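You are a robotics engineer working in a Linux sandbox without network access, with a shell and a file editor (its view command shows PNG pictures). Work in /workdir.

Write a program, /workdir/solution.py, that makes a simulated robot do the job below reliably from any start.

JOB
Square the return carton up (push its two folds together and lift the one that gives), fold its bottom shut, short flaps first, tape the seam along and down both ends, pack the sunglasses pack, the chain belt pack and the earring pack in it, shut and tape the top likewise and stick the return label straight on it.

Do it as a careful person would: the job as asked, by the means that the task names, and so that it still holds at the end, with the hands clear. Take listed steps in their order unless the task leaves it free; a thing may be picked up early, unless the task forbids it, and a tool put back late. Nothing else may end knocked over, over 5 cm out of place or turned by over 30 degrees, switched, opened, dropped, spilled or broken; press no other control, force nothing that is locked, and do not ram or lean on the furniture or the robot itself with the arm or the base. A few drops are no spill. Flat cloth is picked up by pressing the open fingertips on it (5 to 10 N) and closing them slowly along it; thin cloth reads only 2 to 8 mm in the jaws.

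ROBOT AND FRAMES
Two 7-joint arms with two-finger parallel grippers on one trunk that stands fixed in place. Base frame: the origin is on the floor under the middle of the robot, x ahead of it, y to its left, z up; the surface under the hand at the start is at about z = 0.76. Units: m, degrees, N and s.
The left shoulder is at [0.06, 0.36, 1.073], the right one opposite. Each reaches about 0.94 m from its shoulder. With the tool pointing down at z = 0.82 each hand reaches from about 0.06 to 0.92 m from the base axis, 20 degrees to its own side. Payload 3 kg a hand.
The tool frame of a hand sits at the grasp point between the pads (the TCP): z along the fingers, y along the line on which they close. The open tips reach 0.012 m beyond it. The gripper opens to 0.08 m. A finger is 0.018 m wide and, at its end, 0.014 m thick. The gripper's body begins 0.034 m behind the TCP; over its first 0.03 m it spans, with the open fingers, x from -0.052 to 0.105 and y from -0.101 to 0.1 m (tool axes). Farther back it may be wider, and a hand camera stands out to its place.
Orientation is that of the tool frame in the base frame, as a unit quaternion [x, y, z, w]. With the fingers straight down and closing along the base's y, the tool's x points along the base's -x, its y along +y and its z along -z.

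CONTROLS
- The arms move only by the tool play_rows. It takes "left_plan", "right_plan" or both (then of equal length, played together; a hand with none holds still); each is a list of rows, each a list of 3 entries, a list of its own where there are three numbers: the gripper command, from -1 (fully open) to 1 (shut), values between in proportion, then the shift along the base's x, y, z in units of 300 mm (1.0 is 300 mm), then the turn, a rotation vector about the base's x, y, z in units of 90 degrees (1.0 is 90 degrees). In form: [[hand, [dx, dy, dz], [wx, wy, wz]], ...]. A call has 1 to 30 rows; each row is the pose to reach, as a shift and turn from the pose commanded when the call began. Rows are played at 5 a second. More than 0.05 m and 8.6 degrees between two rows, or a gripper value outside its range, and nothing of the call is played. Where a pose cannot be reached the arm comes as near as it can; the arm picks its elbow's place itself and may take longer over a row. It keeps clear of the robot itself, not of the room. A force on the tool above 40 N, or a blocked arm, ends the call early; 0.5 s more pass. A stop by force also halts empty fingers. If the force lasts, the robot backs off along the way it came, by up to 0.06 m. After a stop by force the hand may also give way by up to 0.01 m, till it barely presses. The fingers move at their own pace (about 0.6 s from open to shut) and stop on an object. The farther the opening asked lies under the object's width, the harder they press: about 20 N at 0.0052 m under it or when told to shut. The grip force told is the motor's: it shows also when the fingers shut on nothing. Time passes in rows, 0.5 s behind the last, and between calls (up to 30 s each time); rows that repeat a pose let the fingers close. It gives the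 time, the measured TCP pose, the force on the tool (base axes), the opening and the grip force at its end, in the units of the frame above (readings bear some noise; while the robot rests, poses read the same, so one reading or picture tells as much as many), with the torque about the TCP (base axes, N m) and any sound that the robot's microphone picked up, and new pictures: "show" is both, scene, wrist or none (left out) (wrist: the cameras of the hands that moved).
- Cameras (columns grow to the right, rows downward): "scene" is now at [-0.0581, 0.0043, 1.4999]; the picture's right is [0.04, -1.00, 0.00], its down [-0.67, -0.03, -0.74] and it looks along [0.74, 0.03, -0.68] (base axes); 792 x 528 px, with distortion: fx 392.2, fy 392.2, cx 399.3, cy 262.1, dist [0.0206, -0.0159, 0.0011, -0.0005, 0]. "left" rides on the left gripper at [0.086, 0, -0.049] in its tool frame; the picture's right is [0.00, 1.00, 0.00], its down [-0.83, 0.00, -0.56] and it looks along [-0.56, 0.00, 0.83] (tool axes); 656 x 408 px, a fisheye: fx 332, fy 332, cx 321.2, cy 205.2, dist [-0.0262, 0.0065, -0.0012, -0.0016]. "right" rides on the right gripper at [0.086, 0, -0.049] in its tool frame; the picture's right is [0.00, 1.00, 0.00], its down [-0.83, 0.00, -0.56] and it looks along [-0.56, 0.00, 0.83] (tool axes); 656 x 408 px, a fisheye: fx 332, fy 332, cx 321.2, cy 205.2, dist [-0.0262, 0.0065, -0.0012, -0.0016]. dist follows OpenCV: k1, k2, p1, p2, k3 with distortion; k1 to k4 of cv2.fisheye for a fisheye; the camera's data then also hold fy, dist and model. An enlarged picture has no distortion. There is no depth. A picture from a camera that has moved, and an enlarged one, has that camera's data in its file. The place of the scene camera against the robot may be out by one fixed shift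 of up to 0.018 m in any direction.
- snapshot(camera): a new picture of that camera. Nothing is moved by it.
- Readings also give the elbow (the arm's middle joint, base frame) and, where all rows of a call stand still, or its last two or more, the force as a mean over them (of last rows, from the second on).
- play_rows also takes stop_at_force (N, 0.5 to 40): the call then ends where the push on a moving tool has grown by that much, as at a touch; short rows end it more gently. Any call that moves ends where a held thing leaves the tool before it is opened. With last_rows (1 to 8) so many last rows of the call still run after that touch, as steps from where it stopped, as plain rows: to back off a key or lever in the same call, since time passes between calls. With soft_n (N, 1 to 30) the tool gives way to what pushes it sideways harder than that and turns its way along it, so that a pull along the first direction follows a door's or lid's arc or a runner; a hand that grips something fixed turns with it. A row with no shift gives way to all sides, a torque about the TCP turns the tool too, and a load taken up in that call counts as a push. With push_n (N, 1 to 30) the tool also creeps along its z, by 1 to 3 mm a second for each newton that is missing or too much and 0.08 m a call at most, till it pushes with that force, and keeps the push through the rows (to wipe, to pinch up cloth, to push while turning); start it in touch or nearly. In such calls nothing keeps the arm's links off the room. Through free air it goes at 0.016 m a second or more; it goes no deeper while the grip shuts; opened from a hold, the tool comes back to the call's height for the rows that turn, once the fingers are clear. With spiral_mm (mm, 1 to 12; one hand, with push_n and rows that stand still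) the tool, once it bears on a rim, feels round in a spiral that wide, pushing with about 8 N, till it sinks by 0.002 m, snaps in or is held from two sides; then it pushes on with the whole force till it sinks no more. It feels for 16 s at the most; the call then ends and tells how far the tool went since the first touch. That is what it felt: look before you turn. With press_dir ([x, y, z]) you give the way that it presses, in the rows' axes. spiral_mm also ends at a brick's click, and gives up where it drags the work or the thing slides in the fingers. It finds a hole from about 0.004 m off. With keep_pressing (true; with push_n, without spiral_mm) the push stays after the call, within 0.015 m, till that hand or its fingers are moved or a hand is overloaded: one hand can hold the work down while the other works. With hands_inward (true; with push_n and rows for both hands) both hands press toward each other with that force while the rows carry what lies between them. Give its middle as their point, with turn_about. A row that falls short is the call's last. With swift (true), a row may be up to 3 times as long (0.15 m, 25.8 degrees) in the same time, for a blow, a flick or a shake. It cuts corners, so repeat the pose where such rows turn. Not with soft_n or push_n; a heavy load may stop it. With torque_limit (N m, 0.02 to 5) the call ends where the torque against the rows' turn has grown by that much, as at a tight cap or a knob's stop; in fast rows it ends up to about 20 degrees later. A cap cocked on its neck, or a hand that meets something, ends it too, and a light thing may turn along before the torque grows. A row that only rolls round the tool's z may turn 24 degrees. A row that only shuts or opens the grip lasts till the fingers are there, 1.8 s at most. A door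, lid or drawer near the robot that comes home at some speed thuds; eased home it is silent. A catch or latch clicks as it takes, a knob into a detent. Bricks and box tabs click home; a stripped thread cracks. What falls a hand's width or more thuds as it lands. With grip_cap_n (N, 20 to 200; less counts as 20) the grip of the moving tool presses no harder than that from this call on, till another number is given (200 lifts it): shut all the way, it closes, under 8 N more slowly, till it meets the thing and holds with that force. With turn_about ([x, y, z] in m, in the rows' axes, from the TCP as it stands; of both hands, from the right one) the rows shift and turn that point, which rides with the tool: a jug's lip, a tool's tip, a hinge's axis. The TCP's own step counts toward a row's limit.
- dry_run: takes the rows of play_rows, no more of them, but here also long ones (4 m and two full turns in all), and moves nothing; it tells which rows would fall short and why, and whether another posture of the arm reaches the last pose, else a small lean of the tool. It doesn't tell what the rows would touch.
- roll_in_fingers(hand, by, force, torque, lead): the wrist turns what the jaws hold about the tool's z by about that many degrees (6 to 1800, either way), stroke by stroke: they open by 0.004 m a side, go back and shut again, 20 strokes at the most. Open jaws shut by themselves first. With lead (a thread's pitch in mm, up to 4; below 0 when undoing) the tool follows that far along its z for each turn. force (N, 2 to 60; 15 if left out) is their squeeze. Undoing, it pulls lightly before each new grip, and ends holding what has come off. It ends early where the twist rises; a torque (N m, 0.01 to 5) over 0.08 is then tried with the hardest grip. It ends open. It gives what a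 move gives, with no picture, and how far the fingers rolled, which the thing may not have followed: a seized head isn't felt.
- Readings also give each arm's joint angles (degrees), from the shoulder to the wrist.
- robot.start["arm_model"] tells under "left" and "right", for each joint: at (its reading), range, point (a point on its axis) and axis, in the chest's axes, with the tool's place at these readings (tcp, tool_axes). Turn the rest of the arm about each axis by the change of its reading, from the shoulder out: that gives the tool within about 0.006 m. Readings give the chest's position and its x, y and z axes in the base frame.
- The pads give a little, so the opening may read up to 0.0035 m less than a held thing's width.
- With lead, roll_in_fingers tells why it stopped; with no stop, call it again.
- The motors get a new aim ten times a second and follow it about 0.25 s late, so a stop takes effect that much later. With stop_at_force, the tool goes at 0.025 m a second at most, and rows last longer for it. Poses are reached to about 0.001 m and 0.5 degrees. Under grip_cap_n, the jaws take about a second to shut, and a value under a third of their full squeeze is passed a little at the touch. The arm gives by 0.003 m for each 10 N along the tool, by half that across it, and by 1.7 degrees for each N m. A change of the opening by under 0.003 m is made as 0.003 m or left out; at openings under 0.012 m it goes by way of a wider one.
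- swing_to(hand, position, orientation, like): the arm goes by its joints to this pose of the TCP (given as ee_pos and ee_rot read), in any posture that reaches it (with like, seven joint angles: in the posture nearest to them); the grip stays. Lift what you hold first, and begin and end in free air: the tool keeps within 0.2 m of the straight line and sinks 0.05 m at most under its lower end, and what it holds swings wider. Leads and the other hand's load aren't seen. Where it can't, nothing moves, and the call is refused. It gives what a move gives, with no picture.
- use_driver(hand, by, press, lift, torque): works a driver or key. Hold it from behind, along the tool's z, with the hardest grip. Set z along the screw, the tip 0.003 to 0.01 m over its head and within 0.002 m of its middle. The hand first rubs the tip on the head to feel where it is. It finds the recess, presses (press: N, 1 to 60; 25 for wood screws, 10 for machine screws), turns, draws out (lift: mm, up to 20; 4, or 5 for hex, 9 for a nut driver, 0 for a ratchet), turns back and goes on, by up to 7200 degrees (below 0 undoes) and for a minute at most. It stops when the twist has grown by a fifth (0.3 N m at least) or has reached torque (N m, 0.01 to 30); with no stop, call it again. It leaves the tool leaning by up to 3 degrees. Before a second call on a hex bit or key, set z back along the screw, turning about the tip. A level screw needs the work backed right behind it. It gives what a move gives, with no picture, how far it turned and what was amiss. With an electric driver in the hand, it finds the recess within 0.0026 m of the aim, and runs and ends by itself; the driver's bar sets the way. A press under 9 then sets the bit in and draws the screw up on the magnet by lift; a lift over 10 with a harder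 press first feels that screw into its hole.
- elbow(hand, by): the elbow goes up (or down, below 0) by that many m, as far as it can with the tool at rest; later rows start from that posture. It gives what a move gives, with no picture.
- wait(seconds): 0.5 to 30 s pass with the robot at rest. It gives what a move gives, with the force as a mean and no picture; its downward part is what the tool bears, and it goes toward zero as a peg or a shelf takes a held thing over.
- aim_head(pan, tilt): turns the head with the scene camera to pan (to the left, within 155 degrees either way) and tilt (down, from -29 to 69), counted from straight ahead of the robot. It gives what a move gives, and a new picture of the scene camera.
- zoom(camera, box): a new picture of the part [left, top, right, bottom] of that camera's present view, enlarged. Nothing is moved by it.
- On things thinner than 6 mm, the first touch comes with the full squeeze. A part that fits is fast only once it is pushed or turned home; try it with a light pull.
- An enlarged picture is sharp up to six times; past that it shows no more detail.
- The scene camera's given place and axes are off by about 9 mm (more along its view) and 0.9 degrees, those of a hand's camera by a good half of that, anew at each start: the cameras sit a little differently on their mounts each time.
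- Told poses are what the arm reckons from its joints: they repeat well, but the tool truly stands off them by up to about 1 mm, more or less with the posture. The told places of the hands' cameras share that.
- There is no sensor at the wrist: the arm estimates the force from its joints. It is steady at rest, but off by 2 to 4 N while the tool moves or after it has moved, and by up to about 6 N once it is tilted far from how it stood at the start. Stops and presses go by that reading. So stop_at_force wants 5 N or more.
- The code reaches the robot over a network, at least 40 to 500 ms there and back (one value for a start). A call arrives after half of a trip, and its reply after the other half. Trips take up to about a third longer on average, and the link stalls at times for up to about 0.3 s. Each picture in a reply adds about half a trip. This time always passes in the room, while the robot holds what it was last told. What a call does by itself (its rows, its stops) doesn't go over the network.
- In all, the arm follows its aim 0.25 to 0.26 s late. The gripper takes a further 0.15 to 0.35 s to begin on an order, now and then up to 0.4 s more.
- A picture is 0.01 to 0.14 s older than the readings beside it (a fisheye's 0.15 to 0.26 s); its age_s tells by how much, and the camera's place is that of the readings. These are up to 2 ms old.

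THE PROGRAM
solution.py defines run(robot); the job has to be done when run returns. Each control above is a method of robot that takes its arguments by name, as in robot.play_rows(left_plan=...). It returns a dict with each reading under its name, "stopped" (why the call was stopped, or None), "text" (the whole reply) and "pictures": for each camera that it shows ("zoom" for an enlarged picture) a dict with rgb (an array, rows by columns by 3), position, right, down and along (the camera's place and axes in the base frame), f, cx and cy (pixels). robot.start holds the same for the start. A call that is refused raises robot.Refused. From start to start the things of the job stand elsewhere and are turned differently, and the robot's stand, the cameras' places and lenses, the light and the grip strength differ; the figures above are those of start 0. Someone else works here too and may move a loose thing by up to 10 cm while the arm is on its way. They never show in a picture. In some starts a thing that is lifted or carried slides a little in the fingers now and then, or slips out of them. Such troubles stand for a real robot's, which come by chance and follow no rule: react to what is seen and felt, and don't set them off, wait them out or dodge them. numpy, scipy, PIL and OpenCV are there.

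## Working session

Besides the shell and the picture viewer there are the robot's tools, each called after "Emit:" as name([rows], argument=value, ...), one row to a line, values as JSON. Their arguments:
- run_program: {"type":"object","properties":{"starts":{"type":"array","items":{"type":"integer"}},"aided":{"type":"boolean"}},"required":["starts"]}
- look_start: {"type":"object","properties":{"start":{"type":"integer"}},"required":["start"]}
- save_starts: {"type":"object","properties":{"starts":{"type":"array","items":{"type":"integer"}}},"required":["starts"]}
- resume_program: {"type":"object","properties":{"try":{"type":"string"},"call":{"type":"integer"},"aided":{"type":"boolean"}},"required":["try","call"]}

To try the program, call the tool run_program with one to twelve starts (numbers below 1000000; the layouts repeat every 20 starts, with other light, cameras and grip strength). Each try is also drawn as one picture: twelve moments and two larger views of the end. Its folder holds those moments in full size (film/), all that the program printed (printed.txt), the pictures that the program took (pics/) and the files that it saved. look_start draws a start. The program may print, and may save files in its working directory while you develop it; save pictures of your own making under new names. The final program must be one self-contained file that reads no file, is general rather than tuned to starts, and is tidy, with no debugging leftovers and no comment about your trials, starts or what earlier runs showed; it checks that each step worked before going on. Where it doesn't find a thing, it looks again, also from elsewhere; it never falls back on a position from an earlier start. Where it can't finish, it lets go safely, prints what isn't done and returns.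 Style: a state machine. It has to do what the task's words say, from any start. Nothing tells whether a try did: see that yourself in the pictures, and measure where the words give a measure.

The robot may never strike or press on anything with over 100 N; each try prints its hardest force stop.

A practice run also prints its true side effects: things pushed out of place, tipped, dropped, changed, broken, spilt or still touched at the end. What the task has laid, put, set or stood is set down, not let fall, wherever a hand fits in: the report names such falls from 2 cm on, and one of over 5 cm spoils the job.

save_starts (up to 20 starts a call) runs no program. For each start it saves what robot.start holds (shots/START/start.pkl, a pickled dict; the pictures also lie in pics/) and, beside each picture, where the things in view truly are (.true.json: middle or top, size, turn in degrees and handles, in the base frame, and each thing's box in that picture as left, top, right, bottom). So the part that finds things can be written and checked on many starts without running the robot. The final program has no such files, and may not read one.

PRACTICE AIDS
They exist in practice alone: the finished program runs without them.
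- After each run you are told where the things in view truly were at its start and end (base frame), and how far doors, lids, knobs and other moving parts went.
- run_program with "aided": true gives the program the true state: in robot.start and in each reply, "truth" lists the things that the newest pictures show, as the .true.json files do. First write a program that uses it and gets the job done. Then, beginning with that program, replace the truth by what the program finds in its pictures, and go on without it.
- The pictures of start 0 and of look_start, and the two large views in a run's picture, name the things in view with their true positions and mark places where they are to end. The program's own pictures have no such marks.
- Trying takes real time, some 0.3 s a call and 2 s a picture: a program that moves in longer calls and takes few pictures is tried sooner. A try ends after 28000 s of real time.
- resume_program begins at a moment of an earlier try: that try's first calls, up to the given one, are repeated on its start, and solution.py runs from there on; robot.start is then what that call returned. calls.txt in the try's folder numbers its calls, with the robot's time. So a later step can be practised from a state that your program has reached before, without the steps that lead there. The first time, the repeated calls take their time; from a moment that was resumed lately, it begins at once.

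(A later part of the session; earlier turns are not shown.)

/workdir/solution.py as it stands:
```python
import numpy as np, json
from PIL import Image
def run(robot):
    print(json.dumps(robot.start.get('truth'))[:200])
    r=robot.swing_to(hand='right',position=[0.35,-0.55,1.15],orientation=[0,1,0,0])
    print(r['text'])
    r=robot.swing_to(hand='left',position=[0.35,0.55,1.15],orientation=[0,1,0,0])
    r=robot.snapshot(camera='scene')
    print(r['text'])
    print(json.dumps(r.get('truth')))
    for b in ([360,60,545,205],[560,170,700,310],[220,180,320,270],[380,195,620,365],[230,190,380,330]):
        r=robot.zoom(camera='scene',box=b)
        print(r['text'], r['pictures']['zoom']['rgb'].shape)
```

Emit:
run_program(starts=[3], aided=true)

```text
start 3: the program ran to its end; ended at 4 s after 8 calls; force stops 0; side effects: none; picture: runs/002_start3/film.png
truly, at the start (base frame, m): return carton middle [0.442, -0.144, 0.762], turned -64.0 degrees; sunglasses pack middle [0.594, 0.143, 0.78], turned -82.0 degrees; return carton inside top [0.401, -0.164, 0.843], turned -64.0 degrees; chain belt pack middle [0.424, 0.124, 0.778], turned -62.0 degrees; earring pack middle [0.441, 0.248, 0.774], turned 60.0 degrees; return label middle [0.579, 0.279, 0.835], turned -97.0 degrees; label feeder middle [0.605, 0.276, 0.797], turned -97.0 degrees; return carton left wall middle [0.428, -0.117, 0.768], turned to 2.0 degrees (shut 90.0, open 0.0); return carton left top flap middle [0.507, -0.079, 0.768], turned to 0.0 degrees (shut 90.0, open 0.0); return carton front top flap middle [0.524, -0.105, 0.762], turned to 0.0 degrees (shut 90.0, open 0.0); return carton back wall middle [0.511, -0.288, 0.771], turned to 178.0 degrees (shut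 90.0, open 0.0); return carton back top flap middle [0.593, -0.249, 0.771], turned to 0.0 degrees (shut 90.0, open 0.0); return carton left bottom flap middle [0.35, -0.155, 0.768], turned to 0.0 degrees (shut 90.0, open 0.0); return carton front bottom flap middle [0.359, -0.184, 0.762], turned to 0.0 degrees (shut 90.0, open 0.0); return carton back bottom flap middle [0.428, -0.328, 0.771], turned to 0.0 degrees (shut 90.0, open 0.0); leaflet middle [0.82, -0.15, 0.893], turned -90.0 degrees
truly, at the end (base frame, m): return carton middle [0.442, -0.144, 0.762], turned -64.0 degrees; sunglasses pack middle [0.594, 0.143, 0.78], turned -82.0 degrees; return carton inside top [0.401, -0.164, 0.843], turned -64.0 degrees; chain belt pack middle [0.424, 0.124, 0.778], turned -62.0 degrees; earring pack middle [0.441, 0.248, 0.774], turned 60.0 degrees; return label middle [0.579, 0.279, 0.835], turned -97.0 degrees; blue tape gun middle [0.554, -0.502, 0.789], turned 4.0 degrees; return carton back bottom flap middle [0.428, -0.328, 0.771], turned to 0.0 degrees (shut 90.0, open 0.0)
truly, parts that move: return carton left wall turns from 90 (shut) to 0 (open) degrees: 2 at the start, 2 to 2 on the way, 2 at the end; return carton left top flap turns from 90 (shut) to 0 (open) degrees: 0 at the start, 0 to 0 on the way, 0 at the end; return carton front top flap turns from 90 (shut) to 0 (open) degrees: 0 at the start, 0 to 0 on the way, 0 at the end; return carton back wall turns from 90 (shut) to 0 (open) degrees: 178 at the start, 178 to 178 on the way, 178 at the end; return carton back top flap turns from 90 (shut) to 0 (open) degrees: 0 at the start, 0 to 0 on the way, 0 at the end; return carton left bottom flap turns from 90 (shut) to 0 (open) degrees: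 0 at the start, 0 to 0 on the way, 0 at the end; return carton front bottom flap turns from 90 (shut) to 0 (open) degrees: 0 at the start, 0 to 0 on the way, 0 at the end; return carton back bottom flap turns from 90 (shut) to 0 (open) degrees: 0 at the start, 0 to 0 on the way, 0 at the end
[{"name": "return carton", "centre": [0.442, -0.144, 0.762], "size": [0.22, 0.101, 0.004], "yaw": -64.0, "tilt": 0, "foot_top_z": [0.76, 0.763]}, {"name": "sunglasses pack", "centre": [0.594, 0.143, 0
time: 1.7
left_ee_pos: [0.4799, 0.2412, 1.0028]
left_ee_rot: [0.001, 1.0, 0.0, 0.0]
left_ft_force: [0.9, -0.2, 0.7]
left_ft_torque: [0.15, 0.08, -0.13]
left_opening: 0.08
left_gripper_force: 0.1
left_joint angles: [8.7, -14.0, 7.0, 144.9, 2.2, 49.0, 14.0]
left_elbow: [0.0621, 0.35, 1.399]
right_ee_pos: [0.3492, -0.5503, 1.1504]
right_ee_rot: [-0.001, 1.0, 0.002, 0.001]
right_ft_force: [0.5, 0.6, 0.2]
right_ft_torque: [-0.07, 0.15, 0.05]
right_opening: 0.08
right_gripper_force: 0.0
right_joint angles: [1.1, -44.4, -26.6, 142.2, -18.4, 79.4, -15.2]
right_elbow: [-0.108, -0.3999, 1.3501]
chest position: [0.0002, -0.0002, 1.0731]
chest axes: [[1.0, -0.0003, -0.0001], [0.0003, 1.0, 0.0001], [0.0001, -0.0001, 1.0]]
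head pan, tilt: [-0.8, 51.4]
taken
[{"name": "return carton", "centre": [0.442, -0.144, 0.762], "size": [0.22, 0.101, 0.004], "yaw": -64.0, "tilt": 0, "foot_top_z": [0.76, 0.763]}, {"name": "sunglasses pack", "centre": [0.594, 0.143, 0.78], "size": [0.055, 0.15, 0.04], "yaw": -82.0, "tilt": 0, "foot_top_z": [0.76, 0.8]}, {"name": "return carton inside", "top": [0.401, -0.164, 0.843], "size": [0.208, 0.148], "yaw": -64.0}, {"name": "chain belt pack", "centre": [0.424, 0.124, 0.778], "size": [0.056, 0.095, 0.036], "yaw": -62.0, "tilt": 0, "foot_top_z": [0.76, 0.796]}, {"name": "earring pack", "centre": [0.441, 0.248, 0.774], "size": [0.052, 0.075, 0.028], "yaw": 60.0, "tilt": 0, "foot_top_z": [0.76, 0.788]}, {"name": "return label", "centre": [0.579, 0.279, 0.835], "size": [0.076, 0.114, 0.0], "yaw": -97.0, "tilt": 0, "foot_top_z": [0.834, 0.836]}, {"name": "blue tape gun", "centre": [0.554, -0.502, 0.789], "size": [0.307, 0.125, 0.058], "yaw": 4.0, "tilt": 0, "foot_top_z": [0.76, 0.818], "handles": [[0.462, -0.526, 0.789]]}, {"name": "return carton back bottom flap", "centre": [0.428, -0.328, 0.771], "handles": [[0.415, -0.374, 0.771]], "moves": "turns", "axis": [0.43, -0.9, 0.0], "pivot": [0.465, -0.31, 0.771], "now": 0.0, "shut_open": [90.0, 0.0]}]
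3.62 times; it has an f, cx and cy of its own (524, 792, 3)
3.75 times; it has an f, cx and cy of its own (524, 792, 3)
5.82 times; it has an f, cx and cy of its own (524, 792, 3)
3.08 times; it has an f, cx and cy of its own (524, 792, 3)
3.74 times; it has an f, cx and cy of its own (524, 792, 3)
```

```bash
cd /workdir; ls -R runs/002_start3; cat runs/002_start3/calls.txt
```

```text
runs/002_start3:
calls.txt
film
film.png
pics
printed.txt
solution.py

runs/002_start3/film:
00_0s.png
01_0s.png
02_0s.png
03_3s.png
04_3s.png
05_3s.png
06_3s.png
07_3s.png
08_3s.png
09_4s.png
10_4s.png
11_4s.png

runs/002_start3/pics:
000_left.json
000_left.png
000_right.json
000_right.png
000_scene.json
000_scene.png
003_scene.json
003_scene.png
004_zoom.json
004_zoom.png
005_zoom.json
005_zoom.png
006_zoom.json
006_zoom.png
007_zoom.json
007_zoom.png
008_zoom.json
008_zoom.png
1 1.7 s swing_to
2 3.3 s swing_to
3 3.4 s snapshot
4 3.5 s zoom
5 3.6 s zoom
6 3.7 s zoom
7 3.8 s zoom
8 3.9 s zoom
```

View /workdir/runs/002_start3/film.png

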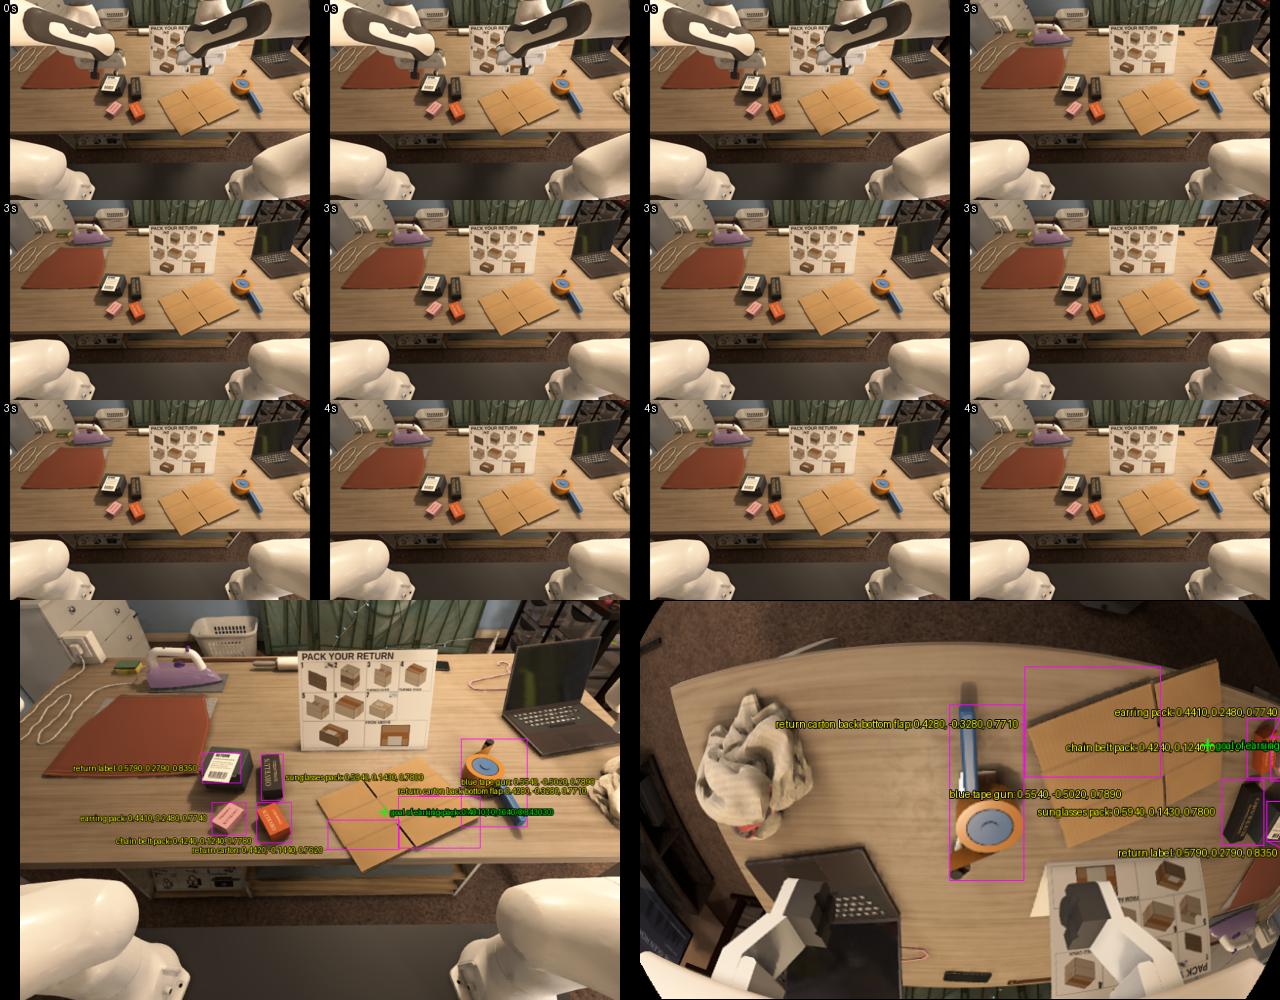

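View /workdir/runs/002_start3/pics/004_zoom.png

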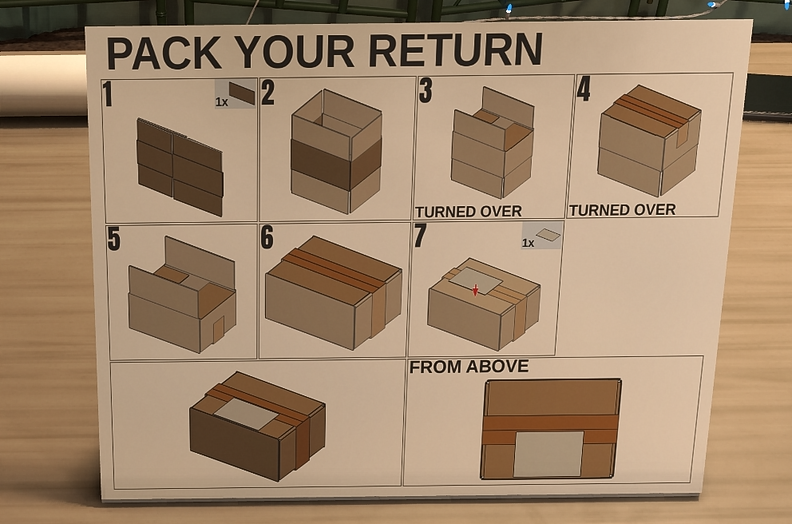

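View /workdir/runs/002_start3/pics/005_zoom.png

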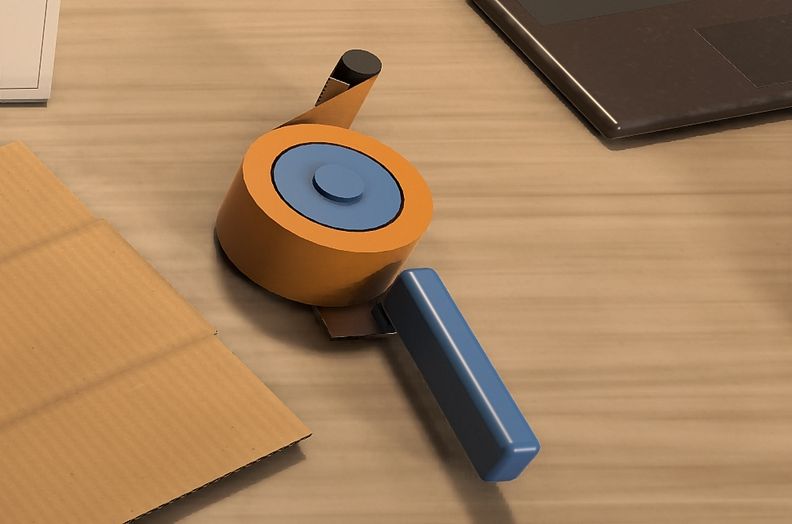

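View /workdir/runs/002_start3/pics/007_zoom.png

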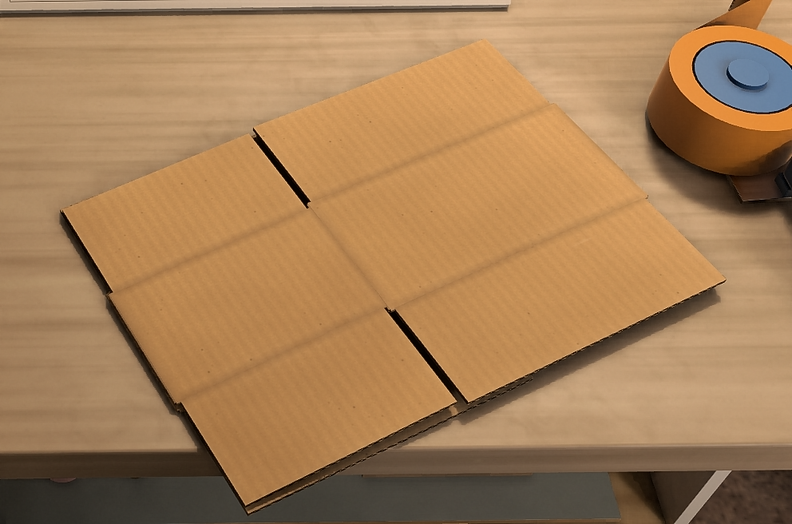

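View /workdir/runs/002_start3/pics/008_zoom.png

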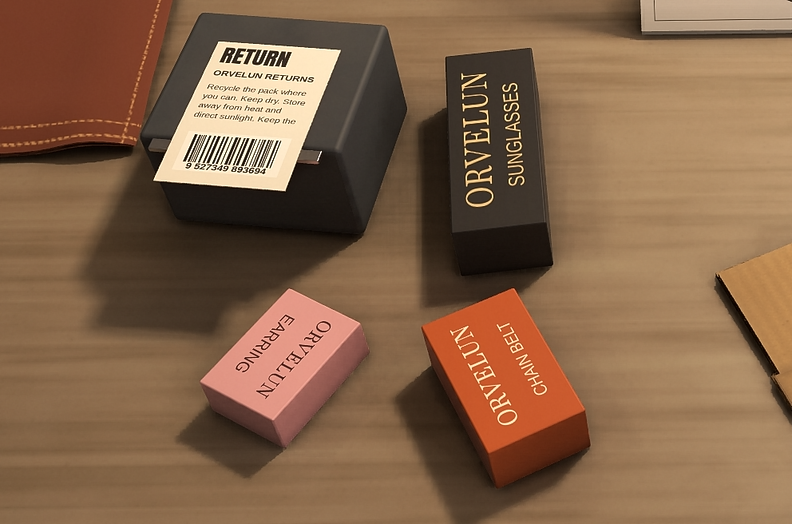

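```bash
cd /workdir; mkdir -p dev; cat > dev/lib0.py <<'E'
import numpy as np, json, math
from scipy.spatial.transform import Rotation as Rot
def unit(v):
    v=np.array(v,float); return v/np.linalg.norm(v)
def frame(z,y=None,x=None):
    z=unit(z)
    if y is not None:
        y=np.array(y,float); y=unit(y-z*(y@z)); x=np.cross(y,z)
    else:
        x=np.array(x,float); x=unit(x-z*(x@z)); y=np.cross(z,x)
    return np.stack([x,y,z],1)
def quat(R): return [float(a) for a in Rot.from_matrix(R).as_quat()]
def look_pose(cam,target,up):
    a=unit(np.array(target)-np.array(cam))
    d=-np.array(up,float); d=unit(d-a*(d@a)); r=np.cross(d,a)
    C=np.stack([r,d,a],1)
    Ct=np.array([[0,1,0],[-0.827,0,-0.5622],[-0.5622,0,0.827]]).T
    R=C@Ct.T
    return np.array(cam)-R@np.array([0.086,0,-0.049]),R
E
cat dev/lib0.py > solution.py; cat >> solution.py <<'E'
def run(robot):
    r=robot.swing_to(hand='right',position=[0.35,-0.55,1.15],orientation=[0,1,0,0])
    r=robot.swing_to(hand='left',position=[0.35,0.55,1.15],orientation=[0,1,0,0])
    for b in ([380,65,512,153],[460,65,592,153],[380,120,512,208],[460,120,592,208]):
        r=robot.zoom(camera='scene',box=b)
    g=np.array([0.554,-0.502,0.789])
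    nose=g+np.array([0.11,0.0,0])
    for cam,t,up in ((g+[0.06,0,0.25],g+[0.06,0,0],[-1,0,0]),(nose+[0.0,0,0.18],nose,[-1,0,0]),(nose+[0.0,0.16,0.16],nose,[0,0,1]),(nose+[0.0,-0.16,0.16],nose,[0,0,1]),(nose+[0.0,0.16,0.16],nose,[0,0,-1]),(nose+[0.0,-0.16,0.16],nose,[0,0,-1]),(nose+[0.12,0.05,0.18],nose,[1,0,0]),(g+[0.0,-0.2,0.2],g,[0,0,-1])):
        p,R=look_pose(cam,t,up)
        print(p,R[:,2])
        if p[2]<0.88: print('low'); continue
        try:
            r=robot.swing_to(hand='right',position=list(p),orientation=quat(R))
        except robot.Refused as e:
            print('refused',e); continue
        r=robot.snapshot(camera='right')
        r=robot.zoom(camera='right',box=[321-130,205-81,321+130,205+81])
    # gripper geometry
    r=robot.swing_to(hand='right',position=[0.45,-0.02,1.05],orientation=quat(frame([0,1,0],y=[0,0,1])))
    r=robot.snapshot(camera='scene')
    r=robot.zoom(camera='scene',box=[330,100,600,280])
E
```

```text
(no output)
```

Emit:
run_program(starts=[3], aided=true)

```text
start 3: the program ran to its end; ended at 24 s after 27 calls; force stops 0; side effects: none; picture: runs/003_start3/film.png
truly, at the start (base frame, m): return carton middle [0.442, -0.144, 0.762], turned -64.0 degrees; sunglasses pack middle [0.594, 0.143, 0.78], turned -82.0 degrees; return carton inside top [0.401, -0.164, 0.843], turned -64.0 degrees; chain belt pack middle [0.424, 0.124, 0.778], turned -62.0 degrees; earring pack middle [0.441, 0.248, 0.774], turned 60.0 degrees; return label middle [0.579, 0.279, 0.835], turned -97.0 degrees; label feeder middle [0.605, 0.276, 0.797], turned -97.0 degrees; return carton left wall middle [0.428, -0.117, 0.768], turned to 2.0 degrees (shut 90.0, open 0.0); return carton left top flap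 middle [0.507, -0.079, 0.768], turned to 0.0 degrees (shut 90.0, open 0.0); return carton front top flap middle [0.524, -0.105, 0.762], turned to 0.0 degrees (shut 90.0, open 0.0); return carton back wall middle [0.511, -0.288, 0.771], turned to 178.0 degrees (shut 90.0, open 0.0); return carton back top flap middle [0.593, -0.249, 0.771], turned to 0.0 degrees (shut 90.0, open 0.0); return carton left bottom flap middle [0.35, -0.155, 0.768], turned to 0.0 degrees (shut 90.0, open 0.0); return carton front bottom flap middle [0.359, -0.184, 0.762], turned to 0.0 degrees (shut 90.0, open 0.0); return carton back bottom flap middle [0.428, -0.328, 0.771], turned to 0.0 degrees (shut 90.0, open 0.0); leaflet middle [0.82, -0.15, 0.893], turned -90.0 degrees
truly, at the end (base frame, m): return carton middle [0.442, -0.144, 0.762], turned -64.0 degrees; sunglasses pack middle [0.594, 0.143, 0.78], turned -82.0 degrees; return carton inside top [0.401, -0.164, 0.843], turned -64.0 degrees; chain belt pack middle [0.424, 0.124, 0.778], turned -62.0 degrees; earring pack middle [0.441, 0.248, 0.774], turned 60.0 degrees; return label middle [0.579, 0.279, 0.835], turned -97.0 degrees; return carton left top flap middle [0.507, -0.079, 0.768], turned to 0.0 degrees (shut 90.0, open 0.0); return carton left wall middle [0.428, -0.117, 0.768], turned to 2.0 degrees (shut 90.0, open 0.0); return carton front top flap middle [0.524, -0.105, 0.762], turned to 0.0 degrees (shut 90.0, open 0.0); return carton left bottom flap middle [0.35, -0.155, 0.768], turned to 0.0 degrees (shut 90.0, open 0.0); return carton front bottom flap middle [0.359, -0.184, 0.762], turned to 0.0 degrees (shut 90.0, open 0.0); return carton back top flap middle [0.593, -0.249, 0.771], turned to 0.0 degrees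 (shut 90.0, open 0.0); return carton back wall middle [0.511, -0.288, 0.771], turned to 178.0 degrees (shut 90.0, open 0.0); return carton back bottom flap middle [0.428, -0.328, 0.771], turned to 0.0 degrees (shut 90.0, open 0.0); label feeder middle [0.605, 0.276, 0.797], turned -97.0 degrees; leaflet middle [0.823, -0.15, 0.893], turned -89.0 degrees
truly, parts that move: return carton left wall turns from 90 (shut) to 0 (open) degrees: 2 at the start, 2 to 2 on the way, 2 at the end; return carton left top flap turns from 90 (shut) to 0 (open) degrees: 0 at the start, 0 to 0 on the way, 0 at the end; return carton front top flap turns from 90 (shut) to 0 (open) degrees: 0 at the start, 0 to 0 on the way, 0 at the end; return carton back wall turns from 90 (shut) to 0 (open) degrees: 178 at the start, 178 to 178 on the way, 178 at the end; return carton back top flap turns from 90 (shut) to 0 (open) degrees: 0 at the start, 0 to 0 on the way, 0 at the end; return carton left bottom flap turns from 90 (shut) to 0 (open) degrees: 0 at the start, 0 to 0 on the way, 0 at the end; return carton front bottom flap turns from 90 (shut) to 0 (open) degrees: 0 at the start, 0 to 0 on the way, 0 at the end; return carton back bottom flap turns from 90 (shut) to 0 (open) degrees: 0 at the start, 0 to 0 on the way, 0 at the end
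[ 0.6575742 -0.502      0.9501278] [-0.5622  0.     -0.827 ]
[ 0.7075742 -0.502      0.8801278] [-0.5622  0.     -0.827 ]
[ 0.664      -0.37403052  0.85534625] [ 0.         -0.98231274 -0.18724188]
low
[ 0.664      -0.62996948  0.85534625] [ 0.          0.98231274 -0.18724188]
low
[ 0.664      -0.43565375  0.91696948] [ 0.         -0.18724188 -0.98231274]
[ 0.664      -0.56834625  0.91696948] [ 0.          0.18724188 -0.98231274]
[ 0.69930656 -0.46571005  0.91964381] [ 0.02606616 -0.26755263 -0.96318948]
[ 0.554      -0.60834625  0.95696948] [ 0.          0.18724188 -0.98231274]
```

```bash
cd /workdir; ls runs/003_start3/pics/*.png; cat > dev/mont.py <<'E'
import sys
from PIL import Image, ImageDraw
def mont(files,out,cols=2,w=792):
    ims=[]
    for f in files:
        im=Image.open(f).convert('RGB'); s=w/im.width
        im=im.resize((w,int(im.height*s)),Image.LANCZOS)
        d=ImageDraw.Draw(im); t=f.split('/')[-1][:-4]; d.rectangle([0,0,7*len(t),12],fill=(0,0,0)); d.text((1,0),t,fill=(255,255,0)); ims.append(im)
    h=max(i.height for i in ims); rows=(len(ims)+cols-1)//cols
    W=Image.new('RGB',(w*cols,h*rows))
    for i,im in enumerate(ims): W.paste(im,((i%cols)*w,(i//cols)*h))
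    W.save(out)
if __name__=='__main__':
    mont(sys.argv[4:],sys.argv[1],int(sys.argv[2]),int(sys.argv[3]))
E
P=runs/003_start3/pics; python3 dev/mont.py pics/a.png 2 792 $P/00[3-6]_zoom.png; python3 dev/mont.py pics/b.png 2 792 $P/009_zoom.png $P/012_zoom.png $P/015_zoom.png $P/018_zoom.png $P/021_zoom.png $P/024_zoom.png
```

```text
runs/003_start3/pics/000_left.png
runs/003_start3/pics/000_right.png
runs/003_start3/pics/000_scene.png
runs/003_start3/pics/003_zoom.png
runs/003_start3/pics/004_zoom.png
runs/003_start3/pics/005_zoom.png
runs/003_start3/pics/006_zoom.png
runs/003_start3/pics/009_right.png
runs/003_start3/pics/010_zoom.png
runs/003_start3/pics/012_right.png
runs/003_start3/pics/013_zoom.png
runs/003_start3/pics/015_right.png
runs/003_start3/pics/016_zoom.png
runs/003_start3/pics/019_right.png
runs/003_start3/pics/020_zoom.png
runs/003_start3/pics/022_right.png
runs/003_start3/pics/023_zoom.png
runs/003_start3/pics/025_right.png
runs/003_start3/pics/026_zoom.png
runs/003_start3/pics/029_scene.png
runs/003_start3/pics/030_zoom.pngTraceback (most recent call last):
  File "/workdir/dev/mont.py", line 14, in <module>
    mont(sys.argv[4:],sys.argv[1],int(sys.argv[2]),int(sys.argv[3]))
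    ~~~~^^^^^^^^^^^^^^^^^^^^^^^^^^^^^^^^^^^^^^^^^^^^^^^^^^^^^^^^^^^^
  File "/workdir/dev/mont.py", line 6, in mont
    im=Image.open(f).convert('RGB'); s=w/im.width
       ~~~~~~~~~~^^^
    fp = builtins.open(filename, "rb")
FileNotFoundError: [Errno 2] No such file or directory: 'runs/003_start3/pics/009_zoom.png'
```

View /workdir/pics/a.png

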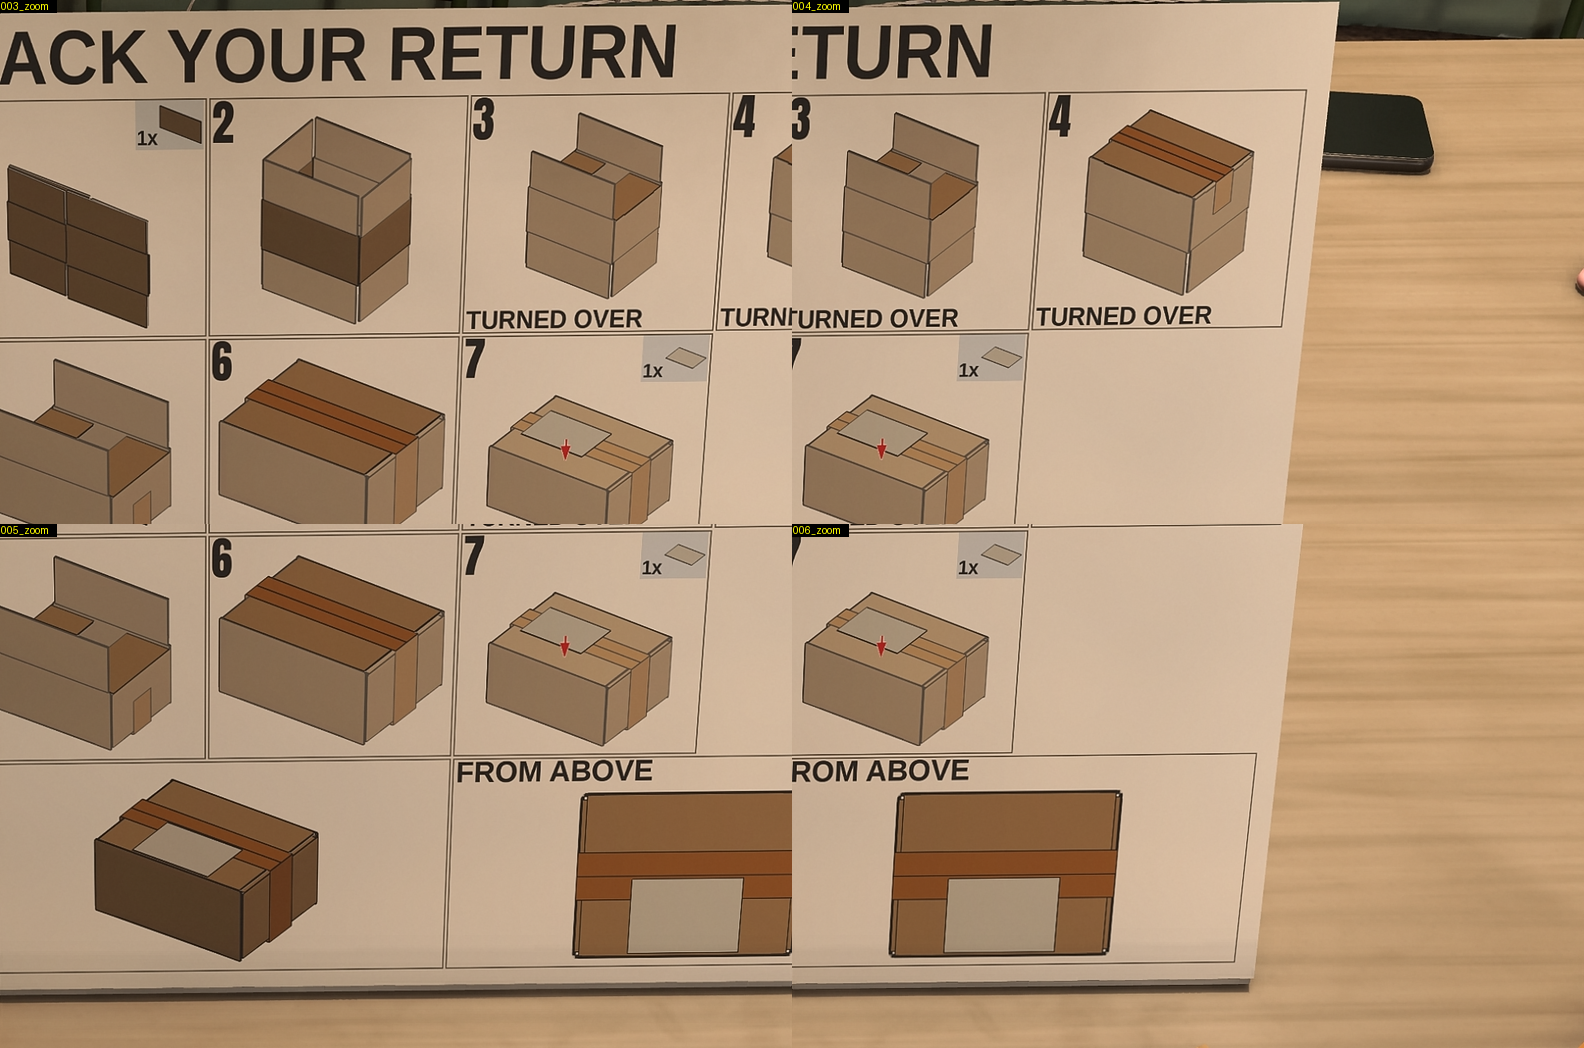

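View /workdir/pics/b.png

```text
The path /workdir/pics/b.png does not exist. Please provide a valid path.
```

```bash
cd /workdir; P=runs/003_start3/pics; python3 dev/mont.py pics/b.png 2 792 $P/010_zoom.png $P/013_zoom.png $P/016_zoom.png $P/020_zoom.png $P/023_zoom.png $P/026_zoom.png;  python3 dev/mont.py pics/a.png 2 792 $P/009_right.png $P/012_right.png $P/029_scene.png $P/030_zoom.png
```

```text
(no output)
```

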